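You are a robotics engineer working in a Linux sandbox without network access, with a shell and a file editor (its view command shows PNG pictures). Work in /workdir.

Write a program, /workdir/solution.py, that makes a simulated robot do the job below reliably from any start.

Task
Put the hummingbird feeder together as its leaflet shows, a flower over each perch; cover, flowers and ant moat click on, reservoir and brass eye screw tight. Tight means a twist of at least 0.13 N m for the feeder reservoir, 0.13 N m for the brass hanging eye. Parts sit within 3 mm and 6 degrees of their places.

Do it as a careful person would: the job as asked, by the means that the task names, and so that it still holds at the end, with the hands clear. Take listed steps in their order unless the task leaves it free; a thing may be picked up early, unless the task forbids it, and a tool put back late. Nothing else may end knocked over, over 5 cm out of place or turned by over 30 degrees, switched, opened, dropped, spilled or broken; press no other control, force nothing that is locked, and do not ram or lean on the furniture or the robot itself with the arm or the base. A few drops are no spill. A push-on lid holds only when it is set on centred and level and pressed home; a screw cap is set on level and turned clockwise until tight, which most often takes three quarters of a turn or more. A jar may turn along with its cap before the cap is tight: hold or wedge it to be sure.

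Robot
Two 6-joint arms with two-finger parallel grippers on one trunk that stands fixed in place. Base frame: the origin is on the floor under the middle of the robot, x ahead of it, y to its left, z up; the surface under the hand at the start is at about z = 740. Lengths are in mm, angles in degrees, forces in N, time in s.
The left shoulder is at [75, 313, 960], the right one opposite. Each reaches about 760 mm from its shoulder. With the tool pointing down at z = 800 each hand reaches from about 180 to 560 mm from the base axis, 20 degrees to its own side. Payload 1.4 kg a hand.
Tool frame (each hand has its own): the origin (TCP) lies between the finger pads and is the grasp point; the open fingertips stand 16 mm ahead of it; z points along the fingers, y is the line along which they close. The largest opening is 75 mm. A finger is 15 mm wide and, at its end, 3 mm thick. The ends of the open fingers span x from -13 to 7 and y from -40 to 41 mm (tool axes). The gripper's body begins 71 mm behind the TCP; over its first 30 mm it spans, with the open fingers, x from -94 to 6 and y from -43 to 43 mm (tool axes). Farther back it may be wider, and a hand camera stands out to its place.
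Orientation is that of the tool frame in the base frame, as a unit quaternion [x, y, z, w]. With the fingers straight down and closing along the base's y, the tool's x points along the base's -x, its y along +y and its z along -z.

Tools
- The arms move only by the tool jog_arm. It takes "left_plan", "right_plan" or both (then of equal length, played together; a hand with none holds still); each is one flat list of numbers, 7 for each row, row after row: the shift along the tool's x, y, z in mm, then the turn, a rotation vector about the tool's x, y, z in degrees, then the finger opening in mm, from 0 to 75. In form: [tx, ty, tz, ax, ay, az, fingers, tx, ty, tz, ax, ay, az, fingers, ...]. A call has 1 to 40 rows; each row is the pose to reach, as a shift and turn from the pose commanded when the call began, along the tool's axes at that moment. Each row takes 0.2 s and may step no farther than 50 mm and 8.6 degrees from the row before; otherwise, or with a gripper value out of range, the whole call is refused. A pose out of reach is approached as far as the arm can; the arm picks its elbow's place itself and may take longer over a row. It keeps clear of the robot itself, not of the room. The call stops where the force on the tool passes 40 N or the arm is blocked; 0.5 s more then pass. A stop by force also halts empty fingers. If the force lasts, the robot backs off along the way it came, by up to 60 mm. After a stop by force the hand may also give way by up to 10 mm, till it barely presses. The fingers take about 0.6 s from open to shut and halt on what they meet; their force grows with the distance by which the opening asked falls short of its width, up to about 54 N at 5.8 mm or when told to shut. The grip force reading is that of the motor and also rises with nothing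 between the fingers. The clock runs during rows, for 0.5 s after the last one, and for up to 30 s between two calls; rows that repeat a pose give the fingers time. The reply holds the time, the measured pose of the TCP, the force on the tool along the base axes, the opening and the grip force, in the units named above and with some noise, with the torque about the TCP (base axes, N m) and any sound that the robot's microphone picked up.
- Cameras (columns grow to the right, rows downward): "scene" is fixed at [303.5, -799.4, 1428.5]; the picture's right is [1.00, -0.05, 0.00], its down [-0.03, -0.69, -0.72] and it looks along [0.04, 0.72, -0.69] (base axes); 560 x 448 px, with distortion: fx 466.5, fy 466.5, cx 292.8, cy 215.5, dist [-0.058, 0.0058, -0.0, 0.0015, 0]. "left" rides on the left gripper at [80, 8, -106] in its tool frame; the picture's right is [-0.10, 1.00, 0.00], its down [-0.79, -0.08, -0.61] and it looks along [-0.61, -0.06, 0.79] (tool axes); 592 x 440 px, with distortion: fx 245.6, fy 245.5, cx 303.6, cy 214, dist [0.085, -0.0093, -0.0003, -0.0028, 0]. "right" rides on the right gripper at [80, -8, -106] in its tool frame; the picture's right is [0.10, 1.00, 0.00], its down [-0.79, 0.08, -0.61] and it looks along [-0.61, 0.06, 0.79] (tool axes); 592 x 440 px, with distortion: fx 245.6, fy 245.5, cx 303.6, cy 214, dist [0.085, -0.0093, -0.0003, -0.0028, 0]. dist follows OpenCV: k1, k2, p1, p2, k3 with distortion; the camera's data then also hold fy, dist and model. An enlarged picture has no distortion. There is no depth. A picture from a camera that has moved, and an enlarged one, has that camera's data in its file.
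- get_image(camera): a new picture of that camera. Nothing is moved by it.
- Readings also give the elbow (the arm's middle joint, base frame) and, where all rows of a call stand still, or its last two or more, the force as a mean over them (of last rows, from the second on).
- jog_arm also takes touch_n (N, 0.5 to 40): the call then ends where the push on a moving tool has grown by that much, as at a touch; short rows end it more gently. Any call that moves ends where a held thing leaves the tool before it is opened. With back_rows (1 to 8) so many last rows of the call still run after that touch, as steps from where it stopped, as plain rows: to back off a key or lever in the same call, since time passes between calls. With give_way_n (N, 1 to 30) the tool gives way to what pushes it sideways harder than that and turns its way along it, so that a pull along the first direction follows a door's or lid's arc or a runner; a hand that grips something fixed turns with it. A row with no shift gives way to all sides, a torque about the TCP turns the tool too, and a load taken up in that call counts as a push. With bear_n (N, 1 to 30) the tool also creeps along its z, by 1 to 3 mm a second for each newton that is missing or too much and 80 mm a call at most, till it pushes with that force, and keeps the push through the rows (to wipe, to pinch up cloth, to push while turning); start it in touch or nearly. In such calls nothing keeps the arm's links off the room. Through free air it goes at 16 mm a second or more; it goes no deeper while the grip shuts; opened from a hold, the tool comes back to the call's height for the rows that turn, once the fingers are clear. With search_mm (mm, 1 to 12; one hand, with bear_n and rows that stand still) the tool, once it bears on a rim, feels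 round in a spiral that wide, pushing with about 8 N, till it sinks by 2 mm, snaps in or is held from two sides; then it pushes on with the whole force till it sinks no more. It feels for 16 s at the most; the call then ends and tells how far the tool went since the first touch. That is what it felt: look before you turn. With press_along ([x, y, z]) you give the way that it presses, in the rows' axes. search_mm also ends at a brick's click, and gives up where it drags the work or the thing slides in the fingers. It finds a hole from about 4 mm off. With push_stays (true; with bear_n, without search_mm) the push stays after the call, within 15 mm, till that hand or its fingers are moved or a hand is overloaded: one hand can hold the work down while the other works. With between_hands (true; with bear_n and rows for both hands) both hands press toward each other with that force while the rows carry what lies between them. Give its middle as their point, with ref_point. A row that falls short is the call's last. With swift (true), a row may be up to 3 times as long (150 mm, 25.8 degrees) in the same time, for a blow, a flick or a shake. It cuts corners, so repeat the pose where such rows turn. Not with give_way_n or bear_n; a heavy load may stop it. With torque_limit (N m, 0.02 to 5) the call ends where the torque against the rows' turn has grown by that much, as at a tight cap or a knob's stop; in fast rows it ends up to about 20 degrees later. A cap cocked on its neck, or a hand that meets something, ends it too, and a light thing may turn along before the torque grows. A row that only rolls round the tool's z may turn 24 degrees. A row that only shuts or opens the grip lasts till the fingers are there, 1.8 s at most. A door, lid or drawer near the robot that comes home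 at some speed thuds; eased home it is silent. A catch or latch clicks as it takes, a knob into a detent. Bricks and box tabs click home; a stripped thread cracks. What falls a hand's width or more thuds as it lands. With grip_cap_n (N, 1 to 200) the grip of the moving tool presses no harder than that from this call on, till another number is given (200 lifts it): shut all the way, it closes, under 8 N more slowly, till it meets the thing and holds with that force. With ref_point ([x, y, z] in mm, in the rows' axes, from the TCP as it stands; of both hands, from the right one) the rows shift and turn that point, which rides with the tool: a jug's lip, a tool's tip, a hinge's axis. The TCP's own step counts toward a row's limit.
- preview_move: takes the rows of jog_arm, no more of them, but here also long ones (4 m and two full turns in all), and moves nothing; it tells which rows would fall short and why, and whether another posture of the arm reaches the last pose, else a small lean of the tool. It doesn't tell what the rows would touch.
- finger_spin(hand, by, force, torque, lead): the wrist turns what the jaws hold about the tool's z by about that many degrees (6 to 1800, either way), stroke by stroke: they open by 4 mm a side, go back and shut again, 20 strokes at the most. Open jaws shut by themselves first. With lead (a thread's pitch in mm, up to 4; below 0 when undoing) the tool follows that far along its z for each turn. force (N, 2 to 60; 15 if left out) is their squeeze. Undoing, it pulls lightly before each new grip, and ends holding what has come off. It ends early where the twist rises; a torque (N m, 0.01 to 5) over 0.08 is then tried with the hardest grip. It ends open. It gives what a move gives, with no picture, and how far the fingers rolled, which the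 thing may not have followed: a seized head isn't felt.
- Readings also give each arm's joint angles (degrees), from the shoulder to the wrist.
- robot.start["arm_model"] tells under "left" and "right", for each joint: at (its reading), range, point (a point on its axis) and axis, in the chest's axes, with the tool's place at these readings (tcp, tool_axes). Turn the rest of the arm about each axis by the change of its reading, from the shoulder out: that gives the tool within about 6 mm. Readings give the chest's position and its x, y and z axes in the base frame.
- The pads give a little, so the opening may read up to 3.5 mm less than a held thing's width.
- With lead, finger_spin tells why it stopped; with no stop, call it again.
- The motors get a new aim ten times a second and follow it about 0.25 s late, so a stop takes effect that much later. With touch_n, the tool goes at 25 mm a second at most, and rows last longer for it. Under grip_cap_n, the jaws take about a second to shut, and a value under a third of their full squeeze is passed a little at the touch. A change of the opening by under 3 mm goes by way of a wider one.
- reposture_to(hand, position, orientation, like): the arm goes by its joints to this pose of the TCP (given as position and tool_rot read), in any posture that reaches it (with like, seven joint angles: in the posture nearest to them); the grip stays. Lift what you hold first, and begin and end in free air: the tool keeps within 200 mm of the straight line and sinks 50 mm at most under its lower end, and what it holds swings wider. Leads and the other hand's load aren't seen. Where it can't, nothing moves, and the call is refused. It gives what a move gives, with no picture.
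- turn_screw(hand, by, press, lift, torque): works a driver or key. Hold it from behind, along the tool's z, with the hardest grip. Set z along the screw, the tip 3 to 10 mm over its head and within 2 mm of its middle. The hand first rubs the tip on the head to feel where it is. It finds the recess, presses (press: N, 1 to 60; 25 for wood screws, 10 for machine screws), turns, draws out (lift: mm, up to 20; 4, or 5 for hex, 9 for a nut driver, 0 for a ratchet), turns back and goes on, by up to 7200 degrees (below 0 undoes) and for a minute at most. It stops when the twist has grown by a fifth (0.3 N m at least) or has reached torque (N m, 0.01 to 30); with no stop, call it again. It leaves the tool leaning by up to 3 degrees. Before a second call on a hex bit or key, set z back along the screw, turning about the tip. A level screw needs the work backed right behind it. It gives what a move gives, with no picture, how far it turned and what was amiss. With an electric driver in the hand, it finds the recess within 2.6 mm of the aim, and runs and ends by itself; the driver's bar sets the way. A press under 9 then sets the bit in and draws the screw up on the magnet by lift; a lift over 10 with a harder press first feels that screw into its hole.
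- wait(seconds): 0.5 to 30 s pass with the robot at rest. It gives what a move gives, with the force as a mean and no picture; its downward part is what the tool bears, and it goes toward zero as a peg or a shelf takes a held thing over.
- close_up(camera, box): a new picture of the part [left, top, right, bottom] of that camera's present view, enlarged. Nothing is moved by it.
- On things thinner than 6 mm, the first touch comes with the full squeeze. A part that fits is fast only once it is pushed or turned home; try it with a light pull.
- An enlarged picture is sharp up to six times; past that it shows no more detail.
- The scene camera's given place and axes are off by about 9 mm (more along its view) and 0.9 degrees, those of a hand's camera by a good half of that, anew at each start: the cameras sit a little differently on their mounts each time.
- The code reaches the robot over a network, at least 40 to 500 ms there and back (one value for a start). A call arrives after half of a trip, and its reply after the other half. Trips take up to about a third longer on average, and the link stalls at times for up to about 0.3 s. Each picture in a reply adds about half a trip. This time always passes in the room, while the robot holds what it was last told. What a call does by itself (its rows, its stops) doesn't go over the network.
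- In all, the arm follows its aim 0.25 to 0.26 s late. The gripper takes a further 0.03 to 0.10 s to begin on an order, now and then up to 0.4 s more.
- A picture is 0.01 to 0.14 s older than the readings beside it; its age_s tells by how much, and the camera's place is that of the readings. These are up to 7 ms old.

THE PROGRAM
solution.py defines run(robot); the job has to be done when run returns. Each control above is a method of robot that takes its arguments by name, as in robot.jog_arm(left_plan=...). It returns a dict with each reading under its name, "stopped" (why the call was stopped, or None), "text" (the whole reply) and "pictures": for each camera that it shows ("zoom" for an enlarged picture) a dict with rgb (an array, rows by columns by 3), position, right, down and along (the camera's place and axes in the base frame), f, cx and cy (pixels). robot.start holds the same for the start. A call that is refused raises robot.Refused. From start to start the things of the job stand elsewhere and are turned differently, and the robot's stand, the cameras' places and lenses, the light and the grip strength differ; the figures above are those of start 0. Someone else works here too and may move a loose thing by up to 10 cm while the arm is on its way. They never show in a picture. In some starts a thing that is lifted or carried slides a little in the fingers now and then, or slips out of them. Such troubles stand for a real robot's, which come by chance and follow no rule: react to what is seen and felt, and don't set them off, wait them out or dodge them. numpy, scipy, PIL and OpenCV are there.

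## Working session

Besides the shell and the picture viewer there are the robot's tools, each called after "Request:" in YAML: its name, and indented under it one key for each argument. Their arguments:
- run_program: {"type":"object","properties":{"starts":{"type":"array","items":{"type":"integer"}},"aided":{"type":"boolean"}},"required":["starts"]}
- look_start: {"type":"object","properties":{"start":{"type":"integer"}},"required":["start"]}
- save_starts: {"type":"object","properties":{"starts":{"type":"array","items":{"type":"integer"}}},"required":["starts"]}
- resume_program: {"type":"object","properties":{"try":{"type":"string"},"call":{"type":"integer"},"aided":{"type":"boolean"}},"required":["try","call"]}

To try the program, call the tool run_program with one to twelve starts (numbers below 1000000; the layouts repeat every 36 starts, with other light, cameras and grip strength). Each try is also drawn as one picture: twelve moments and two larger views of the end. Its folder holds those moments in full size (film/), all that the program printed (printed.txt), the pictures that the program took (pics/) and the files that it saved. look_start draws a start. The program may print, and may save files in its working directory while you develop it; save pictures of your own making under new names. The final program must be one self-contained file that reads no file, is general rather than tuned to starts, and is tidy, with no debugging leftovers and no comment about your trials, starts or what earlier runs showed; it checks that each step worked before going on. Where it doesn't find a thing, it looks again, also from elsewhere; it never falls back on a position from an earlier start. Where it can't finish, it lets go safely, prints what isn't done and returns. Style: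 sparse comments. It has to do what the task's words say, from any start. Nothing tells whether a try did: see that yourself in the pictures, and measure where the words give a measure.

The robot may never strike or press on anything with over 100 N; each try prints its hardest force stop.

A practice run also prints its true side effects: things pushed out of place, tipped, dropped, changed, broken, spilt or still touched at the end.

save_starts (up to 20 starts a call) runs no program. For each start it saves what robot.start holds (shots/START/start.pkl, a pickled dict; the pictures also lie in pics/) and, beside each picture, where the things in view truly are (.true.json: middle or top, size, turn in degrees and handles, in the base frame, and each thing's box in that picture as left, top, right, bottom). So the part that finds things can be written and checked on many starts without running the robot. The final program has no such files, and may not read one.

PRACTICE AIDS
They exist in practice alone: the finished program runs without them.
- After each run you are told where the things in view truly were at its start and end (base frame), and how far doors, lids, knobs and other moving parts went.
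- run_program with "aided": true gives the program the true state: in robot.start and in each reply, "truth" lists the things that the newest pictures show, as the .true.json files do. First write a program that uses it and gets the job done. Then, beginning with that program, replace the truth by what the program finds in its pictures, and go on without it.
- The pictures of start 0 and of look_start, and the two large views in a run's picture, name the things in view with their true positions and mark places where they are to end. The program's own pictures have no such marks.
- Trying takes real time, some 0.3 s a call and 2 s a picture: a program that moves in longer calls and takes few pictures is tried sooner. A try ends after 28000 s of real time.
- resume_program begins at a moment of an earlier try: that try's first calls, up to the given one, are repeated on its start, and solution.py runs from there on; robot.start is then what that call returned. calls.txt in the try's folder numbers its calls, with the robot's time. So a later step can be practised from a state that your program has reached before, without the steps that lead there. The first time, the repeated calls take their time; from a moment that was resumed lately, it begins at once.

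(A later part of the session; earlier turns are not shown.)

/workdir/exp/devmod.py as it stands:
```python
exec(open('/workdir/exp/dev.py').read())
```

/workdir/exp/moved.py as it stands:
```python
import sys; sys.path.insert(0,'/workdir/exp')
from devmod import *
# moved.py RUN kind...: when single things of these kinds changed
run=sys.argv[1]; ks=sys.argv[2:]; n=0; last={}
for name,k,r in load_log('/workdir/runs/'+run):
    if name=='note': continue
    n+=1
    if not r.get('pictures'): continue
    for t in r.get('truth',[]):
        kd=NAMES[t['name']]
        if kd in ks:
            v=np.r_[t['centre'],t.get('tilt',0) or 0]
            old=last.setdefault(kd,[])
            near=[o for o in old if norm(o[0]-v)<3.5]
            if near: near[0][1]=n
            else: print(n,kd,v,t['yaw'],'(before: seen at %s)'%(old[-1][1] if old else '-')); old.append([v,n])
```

Request:
run_program:
  starts: [26,31,29,85,89,57,66,90,72,58,86,87]
  aided: true

```text
start 26: the program ran to its end; ended at 1610 s after 1157 calls; force stops 0; side effects: none; picture: runs/049_start26/film.png
truly, at the start (base frame, mm): feeder base middle [359.0, 102.0, 754.0], turned -179.0 degrees; perch middle [201.0, -171.0, 747.0], turned -158.0 degrees; perch middle [242.0, 157.0, 747.0], turned 97.0 degrees; perch middle [413.0, -174.0, 755.0], turned 169.0 degrees; perch middle [238.0, 11.0, 747.0], turned -78.0 degrees; rubber gasket middle [205.0, 338.0, 743.0], turned 29.0 degrees; feeder cover middle [308.0, 282.0, 756.0], turned -94.0 degrees; feeder flower middle [384.0, -378.0, 750.0], turned -17.0 degrees; feeder flower middle [203.0, 91.0, 750.0], turned -111.0 degrees; feeder flower middle [572.0, -240.0, 750.0], turned -170.0 degrees; feeder flower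 middle [223.0, -274.0, 750.0], turned 101.0 degrees; feeder reservoir middle [527.0, -36.0, 802.0], turned 64.0 degrees; ant moat middle [376.0, 401.0, 761.0], turned -4.0 degrees; brass hanging eye middle [304.0, 390.0, 761.0], turned -22.0 degrees; bottle stand middle [435.0, 300.0, 748.0], turned -90.0 degrees; drying board middle [345.0, -185.0, 749.0], turned -90.0 degrees
truly, at the end (base frame, mm): feeder base middle [365.0, 103.0, 754.0], turned 153.0 degrees; perch middle [289.0, 142.0, 758.0], turned 150.0 degrees; perch middle [403.0, 178.0, 757.0], turned 62.0 degrees; perch middle [326.0, 27.0, 757.0], turned -117.0 degrees; perch middle [440.0, 64.0, 757.0], turned -27.0 degrees; rubber gasket middle [365.0, 103.0, 778.0], turned -101.0 degrees; feeder cover middle [365.0, 103.0, 778.0], turned 153.0 degrees; feeder flower middle [328.0, 121.0, 775.0], turned -178.0 degrees; feeder flower middle [383.0, 139.0, 775.0], turned -87.0 degrees; feeder flower middle [346.0, 66.0, 775.0], turned -7.0 degrees; feeder flower middle [401.0, 84.0, 775.0], turned 121.0 degrees; feeder reservoir middle [365.0, 103.0, 843.0], turned 47.0 degrees; ant moat middle [365.0, 103.0, 917.0], turned -61.0 degrees; brass hanging eye middle [365.0, 103.0, 951.0], turned -64.0 degrees; bottle stand middle [435.0, 300.0, 748.0], turned -90.0 degrees; drying board middle [345.0, -185.0, 749.0], turned -90.0 degrees
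Starting over from a new look: the flower is not where it was
Starting over from a new look: stopped in row 1 (right hand): the held thing left the tool; the commanded pose is now the measured one
The feeder is assembled.
end 1157 calls 1610 s, cpu 112

start 31: the program ran to its end; ended at 1055 s after 941 calls; force stops 0; side effects: none; picture: runs/049_start31/film.png
truly, at the start (base frame, mm): feeder base middle [489.0, -4.0, 754.0], turned 105.0 degrees; perch middle [270.0, -104.0, 747.0], turned -90.0 degrees; perch middle [299.0, -289.0, 747.0], turned -85.0 degrees; perch middle [601.0, -179.0, 747.0], turned -84.0 degrees; perch middle [305.0, -384.0, 747.0], turned 59.0 degrees; rubber gasket middle [435.0, 386.0, 743.0], turned 19.0 degrees; feeder cover middle [295.0, 134.0, 756.0], turned 71.0 degrees; feeder flower middle [582.0, -237.0, 750.0], turned -71.0 degrees; feeder flower middle [523.0, -479.0, 750.0], turned -14.0 degrees; feeder flower middle [494.0, -431.0, 750.0], turned 158.0 degrees; feeder flower middle [312.0, -155.0, 750.0], turned 60.0 degrees; feeder reservoir middle [567.0, 302.0, 802.0], turned -122.0 degrees; ant moat middle [309.0, 411.0, 761.0], turned -5.0 degrees; brass hanging eye middle [542.0, 372.0, 761.0], turned -90.0 degrees; drying board middle [445.0, -285.0, 749.0], turned -90.0 degrees; bottle stand middle [535.0, 200.0, 748.0], turned -90.0 degrees
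truly, at the end (base frame, mm): feeder base middle [346.0, 35.0, 754.0], turned -72.0 degrees; perch middle [427.0, 62.0, 757.0], turned 18.0 degrees; perch middle [372.0, -46.0, 757.0], turned -72.0 degrees; perch middle [320.0, 116.0, 757.0], turned 108.0 degrees; perch middle [265.0, 10.0, 757.0], turned -163.0 degrees; rubber gasket middle [346.0, 36.0, 778.0], turned 108.0 degrees; feeder cover middle [346.0, 35.0, 778.0], turned -73.0 degrees; feeder flower middle [334.0, 75.0, 775.0], turned 157.0 degrees; feeder flower middle [385.0, 47.0, 775.0], turned -34.0 degrees; feeder flower middle [358.0, -4.0, 775.0], turned 176.0 degrees; feeder flower middle [307.0, 24.0, 775.0], turned -34.0 degrees; feeder reservoir middle [346.0, 35.0, 843.0], turned 148.0 degrees; ant moat middle [346.0, 35.0, 917.0], turned -173.0 degrees; brass hanging eye middle [346.0, 35.0, 951.0], turned -160.0 degrees; drying board middle [445.0, -285.0, 749.0], turned -90.0 degrees; bottle stand middle [535.0, 200.0, 748.0], turned -90.0 degrees
The feeder is assembled.
end 941 calls 1055 s, cpu 74

start 29: the program ran to its end; ended at 1500 s after 1306 calls; force stops 0; side effects: none; picture: runs/049_start29/film.png
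truly, at the start (base frame, mm): feeder base middle [451.0, -19.0, 754.0], turned 66.0 degrees; perch middle [349.0, -172.0, 747.0], turned 20.0 degrees; perch middle [495.0, 147.0, 747.0], turned 105.0 degrees; perch middle [560.0, -436.0, 751.0], turned 18.0 degrees; perch middle [628.0, -170.0, 747.0], turned -86.0 degrees; rubber gasket middle [610.0, 77.0, 743.0], turned -152.0 degrees; feeder cover middle [421.0, 276.0, 756.0], turned -62.0 degrees; feeder flower middle [359.0, -336.0, 750.0], turned 94.0 degrees; feeder flower middle [345.0, -233.0, 750.0], turned -172.0 degrees; feeder flower middle [397.0, -452.0, 750.0], turned 133.0 degrees; feeder flower middle [590.0, -309.0, 749.0], turned 70.0 degrees; feeder reservoir middle [559.0, 408.0, 802.0], turned -164.0 degrees; ant moat middle [649.0, 295.0, 761.0], turned -88.0 degrees; brass hanging eye middle [744.0, 289.0, 761.0], turned -66.0 degrees; drying board middle [495.0, -285.0, 749.0], turned -90.0 degrees
truly, at the end (base frame, mm): feeder base middle [395.0, 78.0, 754.0], turned -74.0 degrees; perch middle [419.0, -3.0, 757.0], turned -74.0 degrees; perch middle [476.0, 102.0, 757.0], turned 16.0 degrees; perch middle [371.0, 160.0, 757.0], turned 106.0 degrees; perch middle [313.0, 55.0, 757.0], turned -164.0 degrees; rubber gasket middle [395.0, 78.0, 778.0], turned 104.0 degrees; feeder cover middle [395.0, 78.0, 778.0], turned 106.0 degrees; feeder flower middle [406.0, 39.0, 775.0], turned 76.0 degrees; feeder flower middle [355.0, 67.0, 775.0], turned -114.0 degrees; feeder flower middle [434.0, 89.0, 775.0], turned 125.0 degrees; feeder flower middle [384.0, 118.0, 775.0], turned -5.0 degrees; feeder reservoir middle [395.0, 78.0, 843.0], turned 109.0 degrees; ant moat middle [395.0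, 78.0, 917.0], turned -163.0 degrees; brass hanging eye middle [395.0, 78.0, 951.0], turned -172.0 degrees; drying board middle [495.0, -285.0, 749.0], turned -90.0 degrees
Starting over from a new look: the perch did not find its hole
The feeder is assembled.
end 1306 calls 1500 s, cpu 120

start 85: the program ran to its end; ended at 3044 s after 2057 calls; force stops 0; side effects: none; picture: runs/049_start85/film.png
truly, at the start (base frame, mm): feeder base middle [515.0, 50.0, 754.0], turned -90.0 degrees; perch middle [388.0, 27.0, 747.0], turned -36.0 degrees; perch middle [456.0, -423.0, 747.0], turned -177.0 degrees; perch middle [661.0, -211.0, 747.0], turned 22.0 degrees; perch middle [704.0, -343.0, 747.0], turned 21.0 degrees; rubber gasket middle [641.0, 155.0, 743.0], turned 89.0 degrees; feeder cover middle [440.0, 345.0, 756.0], turned 174.0 degrees; feeder flower middle [381.0, -159.0, 750.0], turned -137.0 degrees; feeder flower middle [645.0, -45.0, 750.0], turned 163.0 degrees; feeder flower middle [351.0, -287.0, 750.0], turned -83.0 degrees; feeder flower middle [337.0, -376.0, 750.0], turned -92.0 degrees; feeder reservoir middle [381.0, 122.0, 802.0], turned 164.0 degrees; ant moat middle [559.0, 429.0, 761.0], turned -1.0 degrees; brass hanging eye middle [632.0, 17.0, 761.0], turned -166.0 degrees; bottle stand middle [585.0, 250.0, 748.0], turned -90.0 degrees; drying board middle [495.0, -235.0, 749.0], turned -90.0 degrees
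truly, at the end (base frame, mm): feeder base middle [402.0, 74.0, 754.0], turned 31.0 degrees; perch middle [475.0, 117.0, 757.0], turned 31.0 degrees; perch middle [359.0, 147.0, 757.0], turned 121.0 degrees; perch middle [329.0, 30.0, 757.0], turned -149.0 degrees; perch middle [445.0, 1.0, 757.0], turned -59.0 degrees; rubber gasket middle [402.0, 73.0, 778.0], turned -2.0 degrees; feeder cover middle [402.0, 74.0, 778.0], turned -149.0 degrees; feeder flower middle [367.0, 52.0, 775.0], turned -140.0 degrees; feeder flower middle [437.0, 95.0, 775.0], turned -179.0 degrees; feeder flower middle [381.0, 109.0, 775.0], turned 111.0 degrees; feeder flower middle [423.0, 38.0, 775.0], turned -110.0 degrees; feeder reservoir middle [402.0, 74.0, 843.0], turned -80.0 degrees; ant moat middle [402.0, 74.0, 917.0], turned -108.0 degrees; brass hanging eye middle [402.0, 74.0, 951.0], turned 171.0 degrees; drying board middle [495.0, -235.0, 749.0], turned -90.0 degrees; bottle stand middle [585.0, 252.0, 748.0], turned -90.0 degrees
Starting over from a new look: the perch did not find its hole
Starting over from a new look: the perch slipped out of the fingers
Starting over from a new look: the perch could not be taken
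Starting over from a new look: the flower did not find its hole
Starting over from a new look: the flower is not where it was
Starting over from a new look: the flower is not where it was
Starting over from a new look: the flower is not where it was
Starting over from a new look: the flower is not where it was
The feeder is assembled.
end 2057 calls 3044 s, cpu 275

start 89: the program ran to its end; ended at 1966 s after 1531 calls; force stops 0; side effects: none; picture: runs/049_start89/film.png
truly, at the start (base frame, mm): feeder base middle [635.0, -13.0, 754.0], turned -100.0 degrees; perch middle [692.0, -192.0, 747.0], turned 17.0 degrees; perch middle [385.0, -181.0, 747.0], turned -136.0 degrees; perch middle [435.0, -289.0, 747.0], turned -44.0 degrees; perch middle [711.0, -305.0, 747.0], turned 52.0 degrees; rubber gasket middle [414.0, -1.0, 743.0], turned 76.0 degrees; feeder cover middle [478.0, 247.0, 756.0], turned 40.0 degrees; feeder flower middle [383.0, -93.0, 750.0], turned -127.0 degrees; feeder flower middle [465.0, -60.0, 750.0], turned -63.0 degrees; feeder flower middle [393.0, -340.0, 750.0], turned 170.0 degrees; feeder flower middle [438.0, -392.0, 750.0], turned 2.0 degrees; feeder reservoir middle [671.0, 304.0, 802.0], turned 137.0 degrees; ant moat middle [684.0, 420.0, 761.0], turned -48.0 degrees; brass hanging eye middle [476.0, 10.0, 761.0], turned 36.0 degrees; drying board middle [545.0, -285.0, 749.0], turned -90.0 degrees; bottle stand middle [635.0, 200.0, 748.0], turned -90.0 degrees
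truly, at the end (base frame, mm): feeder base middle [442.0, 123.0, 754.0], turned 144.0 degrees; perch middle [493.0, 191.0, 758.0], turned 50.0 degrees; perch middle [374.0, 174.0, 758.0], turned 141.0 degrees; perch middle [511.0, 73.0, 757.0], turned -36.0 degrees; perch middle [392.0, 55.0, 758.0], turned -128.0 degrees; rubber gasket middle [442.0, 125.0, 778.0], turned -7.0 degrees; feeder cover middle [442.0, 123.0, 778.0], turned 54.0 degrees; feeder flower middle [475.0, 99.0, 775.0], turned 135.0 degrees; feeder flower middle [418.0, 90.0, 775.0], turned -136.0 degrees; feeder flower middle [409.0, 147.0, 775.0], turned 175.0 degrees; feeder flower middle [466.0, 157.0, 775.0], turned 4.0 degrees; feeder reservoir middle [442.0, 123.0, 843.0], turned -3.0 degrees; ant moat middle [442.0, 123.0, 917.0], turned 109.0 degrees; brass hanging eye middle [442.0, 123.0, 951.0], turned 43.0 degrees; drying board middle [545.0, -285.0, 749.0], turned -90.0 degrees
Starting over from a new look: the perch is not on its seat
Starting over from a new look: the base is not where it was
Starting over from a new look: the base is not where it was
The feeder is assembled.
end 1531 calls 1966 s, cpu 162

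start 57: the program ran to its end; ended at 1682 s after 1141 calls; force stops 0; side effects: none; picture: runs/049_start57/film.png
truly, at the start (base frame, mm): feeder base middle [453.0, 43.0, 754.0], turned 40.0 degrees; perch middle [653.0, -20.0, 747.0], turned -170.0 degrees; perch middle [360.0, -222.0, 747.0], turned -57.0 degrees; perch middle [631.0, -263.0, 747.0], turned -149.0 degrees; perch middle [370.0, -326.0, 747.0], turned -90.0 degrees; rubber gasket middle [383.0, 444.0, 743.0], turned 18.0 degrees; feeder cover middle [453.0, 273.0, 756.0], turned -65.0 degrees; feeder flower middle [464.0, -435.0, 750.0], turned -51.0 degrees; feeder flower middle [653.0, -325.0, 750.0], turned 145.0 degrees; feeder flower middle [364.0, -116.0, 750.0], turned -105.0 degrees; feeder reservoir middle [423.0, 478.0, 802.0], turned 158.0 degrees; ant moat middle [680.0, 315.0, 761.0], turned -44.0 degrees; brass hanging eye middle [443.0, 390.0, 761.0], turned 29.0 degrees; drying board middle [495.0, -235.0, 749.0], turned -90.0 degrees
truly, at the end (base frame, mm): feeder base middle [388.0, 110.0, 754.0], turned 147.0 degrees; perch middle [458.0, 63.0, 758.0], turned -36.0 degrees; perch middle [435.0, 181.0, 758.0], turned 54.0 degrees; perch middle [318.0, 158.0, 758.0], turned 142.0 degrees; perch middle [341.0, 39.0, 757.0], turned -123.0 degrees; rubber gasket middle [387.0, 110.0, 778.0], turned 90.0 degrees; feeder cover middle [388.0, 110.0, 778.0], turned 147.0 degrees; feeder flower middle [410.0, 145.0, 775.0], turned 27.0 degrees; feeder flower middle [422.0, 88.0, 775.0], turned 117.0 degrees; feeder flower middle [366.0, 76.0, 775.0], turned 27.0 degrees; feeder flower middle [354.0, 133.0, 775.0], turned -64.0 degrees; feeder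 reservoir middle [388.0, 110.0, 843.0], turned 30.0 degrees; ant moat middle [388.0, 110.0, 917.0], turned -112.0 degrees; brass hanging eye middle [388.0, 110.0, 951.0], turned 175.0 degrees; drying board middle [495.0, -235.0, 749.0], turned -90.0 degrees; bottle stand middle [585.0, 250.0, 748.0], turned -90.0 degrees
The feeder is assembled.
end 1141 calls 1682 s, cpu 96

start 66: the program ran to its end; ended at 1344 s after 1140 calls; force stops 0; side effects: none; picture: runs/049_start66/film.png
truly, at the start (base frame, mm): feeder base middle [416.0, 58.0, 754.0], turned 171.0 degrees; perch middle [663.0, -103.0, 747.0], turned -68.0 degrees; perch middle [369.0, -195.0, 747.0], turned -102.0 degrees; perch middle [607.0, -175.0, 747.0], turned 120.0 degrees; perch middle [428.0, -97.0, 747.0], turned -64.0 degrees; rubber gasket middle [687.0, 319.0, 743.0], turned -129.0 degrees; feeder cover middle [381.0, 328.0, 756.0], turned 72.0 degrees; feeder flower middle [505.0, -464.0, 750.0], turned 21.0 degrees; feeder flower middle [729.0, -269.0, 750.0], turned 72.0 degrees; feeder flower middle [344.0, -326.0, 750.0], turned -121.0 degrees; feeder flower middle [421.0, -460.0, 750.0], turned 44.0 degrees; feeder reservoir middle [687.0, 64.0, 802.0], turned 123.0 degrees; ant moat middle [626.0, 434.0, 761.0], turned -143.0 degrees; brass hanging eye middle [529.0, 282.0, 761.0], turned 142.0 degrees; drying board middle [495.0, -285.0, 749.0], turned -90.0 degrees
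truly, at the end (base frame, mm): feeder base middle [394.0, 155.0, 754.0], turned -92.0 degrees; perch middle [309.0, 157.0, 758.0], turned -179.0 degrees; perch middle [391.0, 70.0, 758.0], turned -94.0 degrees; perch middle [396.0, 239.0, 758.0], turned 92.0 degrees; perch middle [479.0, 151.0, 758.0], turned -4.0 degrees; rubber gasket middle [393.0, 155.0, 778.0], turned -147.0 degrees; feeder cover middle [394.0, 155.0, 778.0], turned -1.0 degrees; feeder flower middle [435.0, 154.0, 775.0], turned 30.0 degrees; feeder flower middle [393.0, 114.0, 775.0], turned 120.0 degrees; feeder flower middle [353.0, 155.0, 775.0], turned -51.0 degrees; feeder flower middle [395.0, 196.0, 775.0], turned -102.0 degrees; feeder reservoir middle [394.0, 155.0, 843.0], turned 112.0 degrees; ant moat middle [394.0, 155.0, 917.0], turned 128.0 degrees; brass hanging eye middle [394.0, 155.0, 951.0], turned 34.0 degrees; drying board middle [495.0, -285.0, 749.0], turned -90.0 degrees
Starting over from a new look: the flowers are not over the perches
The feeder is assembled.
end 1140 calls 1344 s, cpu 115

start 90: the program ran to its end; ended at 1636 s after 1522 calls; force stops 2, the hardest at 40 N; side effects: none; picture: runs/049_start90/film.png
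truly, at the start (base frame, mm): feeder base middle [392.0, 95.0, 754.0], turned -87.0 degrees; perch middle [510.0, -114.0, 747.0], turned 163.0 degrees; perch middle [232.0, -163.0, 747.0], turned 57.0 degrees; perch middle [268.0, 7.0, 747.0], turned 55.0 degrees; perch middle [450.0, -394.0, 747.0], turned -159.0 degrees; rubber gasket middle [198.0, 101.0, 743.0], turned -37.0 degrees; feeder cover middle [248.0, 348.0, 756.0], turned -144.0 degrees; feeder flower middle [555.0, 36.0, 750.0], turned 62.0 degrees; feeder flower middle [528.0, -354.0, 750.0], turned -103.0 degrees; feeder flower middle [525.0, -50.0, 750.0], turned -69.0 degrees; feeder flower middle [189.0, -256.0, 750.0], turned -8.0 degrees; feeder reservoir middle [420.0, 397.0, 802.0], turned 148.0 degrees; ant moat middle [337.0, 544.0, 761.0], turned -102.0 degrees; brass hanging eye middle [508.0, 419.0, 761.0], turned 109.0 degrees; bottle stand middle [435.0, 300.0, 748.0], turned -90.0 degrees; drying board middle [345.0, -185.0, 749.0], turned -90.0 degrees
truly, at the end (base frame, mm): feeder base middle [360.0, 98.0, 754.0], turned 114.0 degrees; perch middle [437.0, 133.0, 757.0], turned 24.0 degrees; perch middle [395.0, 20.0, 757.0], turned -66.0 degrees; perch middle [326.0, 176.0, 757.0], turned 114.0 degrees; perch middle [282.0, 63.0, 757.0], turned -156.0 degrees; rubber gasket middle [360.0, 97.0, 778.0], turned 114.0 degrees; feeder cover middle [360.0, 98.0, 778.0], turned 24.0 degrees; feeder flower middle [397.0, 115.0, 775.0], turned 115.0 degrees; feeder flower middle [323.0, 81.0, 775.0], turned -85.0 degrees; feeder flower middle [377.0, 60.0, 775.0], turned -36.0 degrees; feeder flower middle [343.0, 135.0, 775.0], turned 25.0 degrees; feeder reservoir middle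 [360.0, 98.0, 843.0], turned -106.0 degrees; ant moat middle [360.0, 98.0, 917.0], turned -178.0 degrees; brass hanging eye middle [221.0, 240.0, 746.0], turned -179.0 degrees; bottle stand middle [435.0, 300.0, 748.0], turned -90.0 degrees; drying board middle [345.0, -185.0, 749.0], turned -90.0 degrees
Starting over from a new look: the base is not where it was
Starting over from a new look: the flower is not where it was
Starting over from a new look: the flower is not where it was
Starting over from a new look: the flower is not where it was
Starting over from a new look: the flower is not where it was
Starting over from a new look: the eye slipped out of the fingers
Starting over from a new look: stopped in row 4 (left hand): the force on the tool passed its limit at 40 N (the readings are from after the stop); the commanded pose is now the measured one
Starting over from a new look: stopped in row 4 (left hand): the force on the tool passed its limit at 40 N (the readings are from after the stop); the commanded pose is now the measured one
Starting over from a new look: the left arm fell short
Starting over from a new look: the left arm fell short
Not done: eye
end 1521 calls 1636 s, cpu 183

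start 72: the program ran to its end; ended at 2573 s after 2609 calls; force stops 0; side effects: none; picture: runs/049_start72/film.png
truly, at the start (base frame, mm): feeder base middle [455.0, 12.0, 754.0], turned -98.0 degrees; perch middle [417.0, -461.0, 747.0], turned -153.0 degrees; perch middle [553.0, -342.0, 751.0], turned -111.0 degrees; perch middle [298.0, -255.0, 747.0], turned -45.0 degrees; perch middle [314.0, -77.0, 747.0], turned 137.0 degrees; rubber gasket middle [425.0, 442.0, 743.0], turned 1.0 degrees; feeder cover middle [389.0, 254.0, 756.0], turned -96.0 degrees; feeder flower middle [561.0, 170.0, 750.0], turned -179.0 degrees; feeder flower middle [319.0, 38.0, 750.0], turned -5.0 degrees; feeder flower middle [286.0, -321.0, 750.0], turned 4.0 degrees; feeder flower middle [330.0, -395.0, 750.0], turned 65.0 degrees; feeder reservoir middle [623.0, 357.0, 802.0], turned 103.0 degrees; ant moat middle [308.0, 459.0, 761.0], turned -8.0 degrees; brass hanging eye middle [726.0, 315.0, 761.0], turned 99.0 degrees; drying board middle [455.0, -259.0, 749.0], turned -89.0 degrees; bottle stand middle [535.0, 250.0, 748.0], turned -90.0 degrees
truly, at the end (base frame, mm): feeder base middle [454.0, 0.0, 754.0], turned 30.0 degrees; perch middle [378.0, -482.0, 747.0], turned -150.0 degrees; perch middle [380.0, -42.0, 757.0], turned -150.0 degrees; perch middle [496.0, -74.0, 757.0], turned -60.0 degrees; perch middle [527.0, 42.0, 757.0], turned 30.0 degrees; rubber gasket middle [425.0, 442.0, 743.0], turned 1.0 degrees; feeder cover middle [454.0, 0.0, 778.0], turned -149.0 degrees; feeder flower middle [561.0, 170.0, 750.0], turned -179.0 degrees; feeder flower middle [319.0, 38.0, 750.0], turned -5.0 degrees; feeder flower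 middle [286.0, -321.0, 750.0], turned 4.0 degrees; feeder flower middle [330.0, -395.0, 750.0], turned 65.0 degrees; feeder reservoir middle [623.0, 357.0, 802.0], turned 103.0 degrees; ant moat middle [308.0, 459.0, 761.0], turned -8.0 degrees; brass hanging eye middle [726.0, 315.0, 761.0], turned 99.0 degrees; drying board middle [455.0, -259.0, 749.0], turned -89.0 degrees; bottle stand middle [535.0, 250.0, 748.0], turned -90.0 degrees
Starting over from a new look: the perch could not be taken
Starting over from a new look: the perch could not be taken
Starting over from a new look: the perch could not be taken
Starting over from a new look: the perch could not be taken
Starting over from a new look: the perch could not be taken
Starting over from a new look: the perch could not be taken
Starting over from a new look: the perch could not be taken
Starting over from a new look: the perch could not be taken
Starting over from a new look: the perch could not be taken
Starting over from a new look: the perch could not be taken
Not done: perch, flower, gasket, reservoir, moat, eye
end 2609 calls 2573 s, cpu 246

start 58: the program ran to its end; ended at 4020 s after 2749 calls; force stops 0; side effects: none; picture: runs/049_start58/film.png
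truly, at the start (base frame, mm): feeder base middle [417.0, 110.0, 754.0], turned 102.0 degrees; perch middle [599.0, 88.0, 747.0], turned -146.0 degrees; perch middle [465.0, -34.0, 751.0], turned -84.0 degrees; perch middle [608.0, -76.0, 747.0], turned 77.0 degrees; perch middle [286.0, -216.0, 747.0], turned 121.0 degrees; rubber gasket middle [562.0, 196.0, 743.0], turned 61.0 degrees; feeder cover middle [363.0, 295.0, 756.0], turned 97.0 degrees; feeder flower middle [349.0, -14.0, 750.0], turned 173.0 degrees; feeder flower middle [416.0, -383.0, 750.0], turned -83.0 degrees; feeder flower middle [313.0, -132.0, 750.0], turned 58.0 degrees; feeder flower middle [575.0, -210.0, 750.0], turned 156.0 degrees; feeder reservoir middle [416.0, 552.0, 802.0], turned -88.0 degrees; ant moat middle [478.0, 433.0, 761.0], turned 41.0 degrees; brass hanging eye middle [634.0, 485.0, 761.0], turned -163.0 degrees; bottle stand middle [535.0, 300.0, 748.0], turned -90.0 degrees; drying board middle [445.0, -185.0, 749.0], turned -90.0 degrees
truly, at the end (base frame, mm): feeder base middle [369.0, 124.0, 754.0], turned -91.0 degrees; perch middle [454.0, 122.0, 757.0], turned -1.0 degrees; perch middle [306.0, -223.0, 751.0], turned -119.0 degrees; perch middle [368.0, 39.0, 757.0], turned -91.0 degrees; perch middle [370.0, 209.0, 757.0], turned 89.0 degrees; rubber gasket middle [562.0, 196.0, 743.0], turned 61.0 degrees; feeder cover middle [369.0, 124.0, 778.0], turned 91.0 degrees; feeder flower middle [349.0, -14.0, 750.0], turned 173.0 degrees; feeder flower middle [416.0, -383.0, 750.0], turned -83.0 degrees; feeder flower middle [313.0, -132.0, 750.0], turned 58.0 degrees; feeder flower middle [575.0, -210.0, 750.0], turned 156.0 degrees; feeder reservoir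 middle [511.0, 607.0, 768.0], turned -62.0 degrees; ant moat middle [478.0, 433.0, 761.0], turned 41.0 degrees; brass hanging eye middle [634.0, 485.0, 761.0], turned -163.0 degrees; bottle stand middle [535.0, 300.0, 748.0], turned -90.0 degrees; drying board middle [445.0, -185.0, 749.0], turned -90.0 degrees
Starting over from a new look: the perch could not be taken
Starting over from a new look: the perch did not find its hole
Starting over from a new look: the perch did not find its hole
Starting over from a new look: the perch did not find its hole
Starting over from a new look: the perch did not find its hole
Starting over from a new look: the perch is not on its seat
Starting over from a new look: the perch could not be taken
Starting over from a new look: the perch is not on its seat
Starting over from a new look: the perch could not be taken
Starting over from a new look: the perch could not be taken
Not done: perch, flower, gasket, reservoir, moat, eye
end 2747 calls 4020 s, cpu 406

start 86: the program ran to its end; ended at 1812 s after 1531 calls; force stops 0; side effects: none; picture: runs/049_start86/film.png
truly, at the start (base frame, mm): feeder base middle [458.0, 27.0, 754.0], turned -75.0 degrees; perch middle [640.0, 100.0, 747.0], turned 142.0 degrees; perch middle [304.0, -335.0, 747.0], turned 143.0 degrees; perch middle [334.0, -427.0, 747.0], turned 176.0 degrees; perch middle [518.0, -337.0, 757.0], turned 166.0 degrees; rubber gasket middle [417.0, 476.0, 743.0], turned 55.0 degrees; feeder cover middle [363.0, 299.0, 756.0], turned 45.0 degrees; feeder flower middle [649.0, -2.0, 750.0], turned -149.0 degrees; feeder flower middle [335.0, -223.0, 750.0], turned 50.0 degrees; feeder flower middle [372.0, -108.0, 749.0], turned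 44.0 degrees; feeder flower middle [283.0, -47.0, 750.0], turned 46.0 degrees; feeder reservoir middle [616.0, 298.0, 802.0], turned 35.0 degrees; ant moat middle [491.0, 496.0, 761.0], turned -61.0 degrees; brass hanging eye middle [426.0, 160.0, 761.0], turned -94.0 degrees; bottle stand middle [535.0, 250.0, 748.0], turned -90.0 degrees; drying board middle [449.0, -241.0, 749.0], turned -89.0 degrees
truly, at the end (base frame, mm): feeder base middle [381.0, 27.0, 754.0], turned -144.0 degrees; perch middle [332.0, 97.0, 757.0], turned 126.0 degrees; perch middle [431.0, -41.0, 757.0], turned -54.0 degrees; perch middle [450.0, 77.0, 757.0], turned 36.0 degrees; perch middle [312.0, -22.0, 757.0], turned -144.0 degrees; rubber gasket middle [382.0, 28.0, 778.0], turned -76.0 degrees; feeder cover middle [381.0, 27.0, 778.0], turned 35.0 degrees; feeder flower middle [405.0, -6.0, 775.0], turned 174.0 degrees; feeder flower middle [347.0, 4.0, 775.0], turned 85.0 degrees; feeder flower middle [415.0, 51.0, 775.0], turned 105.0 degrees; feeder flower middle [358.0, 61.0, 775.0], turned 115.0 degrees; feeder reservoir middle [381.0, 27.0, 843.0], turned -112.0 degrees; ant moat middle [381.0, 27.0, 917.0], turned -156.0 degrees; brass hanging eye middle [381.0, 27.0, 951.0], turned 125.0 degrees; drying board middle [447.0, -241.0, 749.0], turned -89.0 degrees; bottle stand middle [535.0, 250.0, 748.0], turned -90.0 degrees
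Starting over from a new look: the perch did not find its hole
Starting over from a new look: the flower slipped out of the fingers
The feeder is assembled.
end 1531 calls 1812 s, cpu 163

start 87: the program ran to its end; ended at 1821 s after 1228 calls; force stops 0; side effects: none; picture: runs/049_start87/film.png
truly, at the start (base frame, mm): feeder base middle [468.0, -11.0, 754.0], turned 11.0 degrees; perch middle [416.0, 125.0, 747.0], turned -121.0 degrees; perch middle [626.0, -218.0, 747.0], turned 113.0 degrees; perch middle [462.0, -473.0, 747.0], turned 27.0 degrees; perch middle [357.0, -273.0, 747.0], turned -68.0 degrees; rubber gasket middle [396.0, 430.0, 743.0], turned 80.0 degrees; feeder cover middle [439.0, 288.0, 756.0], turned -155.0 degrees; feeder flower middle [598.0, -57.0, 750.0], turned 154.0 degrees; feeder flower middle [334.0, -54.0, 750.0], turned 167.0 degrees; feeder flower middle [357.0, -187.0, 750.0], turned 23.0 degrees; feeder flower middle [638.0, -492.0, 750.0], turned 21.0 degrees; feeder reservoir middle [673.0, 5.0, 802.0], turned 106.0 degrees; ant moat middle [635.0, 292.0, 761.0], turned 42.0 degrees; brass hanging eye middle [597.0, 84.0, 761.0], turned -37.0 degrees; bottle stand middle [585.0, 200.0, 748.0], turned -90.0 degrees; drying board middle [495.0, -285.0, 749.0], turned -90.0 degrees
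truly, at the end (base frame, mm): feeder base middle [352.0, 9.0, 754.0], turned 17.0 degrees; perch middle [328.0, 90.0, 757.0], turned 107.0 degrees; perch middle [377.0, -73.0, 757.0], turned -73.0 degrees; perch middle [434.0, 33.0, 757.0], turned 17.0 degrees; perch middle [271.0, -16.0, 757.0], turned -163.0 degrees; rubber gasket middle [352.0, 8.0, 778.0], turned -38.0 degrees; feeder cover middle [352.0, 9.0, 778.0], turned 17.0 degrees; feeder flower middle [313.0, -3.0, 775.0], turned 7.0 degrees; feeder flower middle [340.0, 48.0, 775.0], turned 57.0 degrees; feeder flower middle [364.0, -30.0, 775.0], turned 37.0 degrees; feeder flower middle [392.0, 21.0, 775.0], turned 33.0 degrees; feeder reservoir middle [352.0, 9.0, 843.0], turned -31.0 degrees; ant moat middle [352.0, 9.0, 917.0], turned -98.0 degrees; brass hanging eye middle [352.0, 9.0, 951.0], turned -114.0 degrees; drying board middle [495.0, -285.0, 749.0], turned -90.0 degrees
Starting over from a new look: the perch is not seen in the fingers
Starting over from a new look: stopped in row 5 (right hand): the arm was blocked; the commanded pose is now the measured one
The feeder is assembled.
end 1228 calls 1821 s, cpu 144
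```

```bash
cd /workdir; grep -n TROUBLE runs/049_start72/say.txt | cut -c1-60 | head -3; python3 exp/moved.py 049_start72 perch | tail -12; a=$(grep -n TROUBLE runs/049_start72/say.txt | head -1 | cut -d: -f1); sed -n "$((a-60)),$((a))p" runs/049_start72/say.txt | grep -v "  guess" | cut -c1-200
```

```text
352:[627 631s 60c] TROUBLE the perch could not be taken fetc
493:[846 848s 81c] TROUBLE the perch could not be taken fetc
634:[1064 1061s 102c] TROUBLE the perch could not be taken f
1148 perch [ 369. -485.  787.    1.] 90.0 (before: seen at 1145)
1157 perch [ 369. -475.  747.   23.] 90.0 (before: seen at 1148)
1170 perch [ 368. -474.  790.   23.] 90.0 (before: seen at 1167)
1201 perch [ 366. -487.  785.    2.] 60.0 (before: seen at 1170)
1224 perch [ 372. -474.  789.   23.] 60.0 (before: seen at 1201)
1227 perch [ 378. -484.  785.    3.] -150.0 (before: seen at 1224)
1293 perch [ 367. -481.  747.   23.] -148.0 (before: seen at 1227)
1342 perch [ 367. -480.  790.   23.] -148.0 (before: seen at 1339)
1647 perch [ 361. -483.  747.   23.] -150.0 (before: seen at 1342)
1840 perch [ 371. -479.  747.   23.] 89.0 (before: seen at 1658)
1854 perch [ 370. -479.  788.   23.] 89.0 (before: seen at 1851)
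2494 perch [ 374. -482.  790.   23.] -150.0 (before: seen at 1854)
[525 531s 55c] fit locate perch score 0.98 shown 1.00 [ -5.05  -6.48   0.61  19.4  -12.41   0.1 ]
[525 531s 55c] plan perch [ 418. -476.  747.] tilt 23 cost 5.2 right lean 0 w 14 open 36 tool 23 > 0  d 12 
[529 535s 56c] fit perch score 0.97 shown 1.00 [ 2.12 -0.73  0.17 -0.07 -0.72 -0.33]
[533 538s 56c] fit perch score 0.97 shown 1.00 [-0.37  1.02  0.45 -0.01  0.43  0.08]
[536 541s 56c] at grasp [-0.13  0.38  0.88 -0.74  1.    0.13]
[538 543s 56c] gripped 13.1 of 14.0
[540 544s 56c] fit held perch score 0.88 shown 0.79 [ 1.81 -0.79 -0.66  0.09  0.3  -1.05]
[540 544s 56c] no goal [1.47] [np.float64(-0.2)]
[543 547s 56c] fit held perch score 0.99 shown 0.79 [ 0.47 -0.11 -0.43  0.5   0.52 -0.01]
[545 550s 56c] set down perch [ 425. -486.] [-2.23  1.68  0.67  0.07  0.09 -0.12] [0.3 0.6 4.7]
[551 556s 57c] fit locate perch score 0.93 shown 1.00 [ -0.08   5.6    0.18 -23.71  -0.29  -0.57]
[551 556s 57c] plan perch [ 423. -464.  747.] tilt 23 cost 5.1 right lean 0 w 14 open 36 tool 23 > 0  d 12 
[555 560s 57c] fit perch score 1.00 shown 1.00 [ 1.53  0.38  0.86 -0.32  0.08  0.04]
[559 564s 57c] fit perch score 0.99 shown 1.00 [ 0.39 -0.41  1.53  0.21 -0.23 -0.06]
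[562 567s 57c] at grasp [-0.5   0.05  0.48 -0.25  0.34 -0.14]
[564 568s 57c] gripped 12.9 of 14.0
[566 570s 57c] fit held perch score 0.95 shown 0.79 [ 2.54 -0.44 -0.36 -0.97  2.16  0.9 ]
[566 570s 57c] no goal [1.72] [np.float64(-1.6)]
[569 572s 57c] fit held perch score 0.87 shown 0.79 [ 0.13 -0.11 -0.92  0.07 -1.08  0.07]
[572 576s 57c] set down perch [ 433. -457.] [-1.67  0.65  0.5   0.06 -0.13 -0.2 ] [-0.2 -0.3  4.1]
[578 583s 58c] fit locate perch score 0.98 shown 1.00 [ -5.19  -6.38   0.71  19.22 -11.99   0.36]
[578 583s 58c] plan perch [ 419. -475.  747.] tilt 23 cost 5.2 right lean 0 w 14 open 36 tool 23 > 0  d 12 
[582 587s 58c] fit perch score 0.98 shown 1.00 [ 2.04 -0.61 -0.24  0.07 -0.64 -0.48]
[585 589s 58c] fit perch score 0.97 shown 1.00 [-0.39  0.97  0.29 -0.05  0.32  0.07]
[589 593s 58c] at grasp [-0.38 -0.66  0.87 -0.5   0.77 -0.11]
[591 595s 58c] gripped 13.1 of 14.0
[593 596s 58c] fit held perch score 0.85 shown 0.79 [ 0.5  -0.63 -1.1  -0.9  -0.45  0.04]
[593 596s 58c] no goal [1.78] [np.float64(-1.2)]
[596 599s 58c] fit held perch score 0.97 shown 0.79 [ 0.24 -0.13 -0.14  0.65  0.3  -0.01]
[598 602s 58c] set down perch [ 425. -486.] [-2.84  0.49  0.65 -0.09  0.24 -0.12] [ 0.2 -1.5  4.1]
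[604 608s 59c] fit locate perch score 0.93 shown 1.00 [ -0.19   5.44   0.22 -23.45  -0.49  -0.31]
[604 608s 59c] plan perch [ 422. -465.  747.] tilt 23 cost 5.1 right lean 0 w 14 open 36 tool 23 > 0  d 12 
[608 612s 59c] fit perch score 1.00 shown 1.00 [ 1.85  0.78  0.65 -0.32  0.1  -0.02]
[612 616s 59c] fit perch score 0.99 shown 1.00 [-1.03 -0.48  0.11  0.18  0.15 -0.06]
[615 619s 59c] at grasp [ 0.43  0.17  0.25  0.13  0.29 -0.05]
[617 620s 59c] gripped 13.0 of 14.0
[619 621s 59c] fit held perch score 0.93 shown 0.79 [ 1.51 -0.56 -0.45 -0.47  1.66 -0.15]
[619 621s 59c] no goal [1.38] [np.float64(-0.4)]
[622 624s 60c] fit held perch score 0.89 shown 0.79 [ 0.12 -0.06 -0.82 -0.05 -1.    0.16]
[624 627s 60c] set down perch [ 433. -457.] [-3.12  0.83  0.74  0.41  0.47 -0.17] [-0.9 -0.3  3.5]
[627 631s 60c] TROUBLE the perch could not be taken fetch:155 < fit_part:166 < fit_part:15 < step:385 < assemble:424
```

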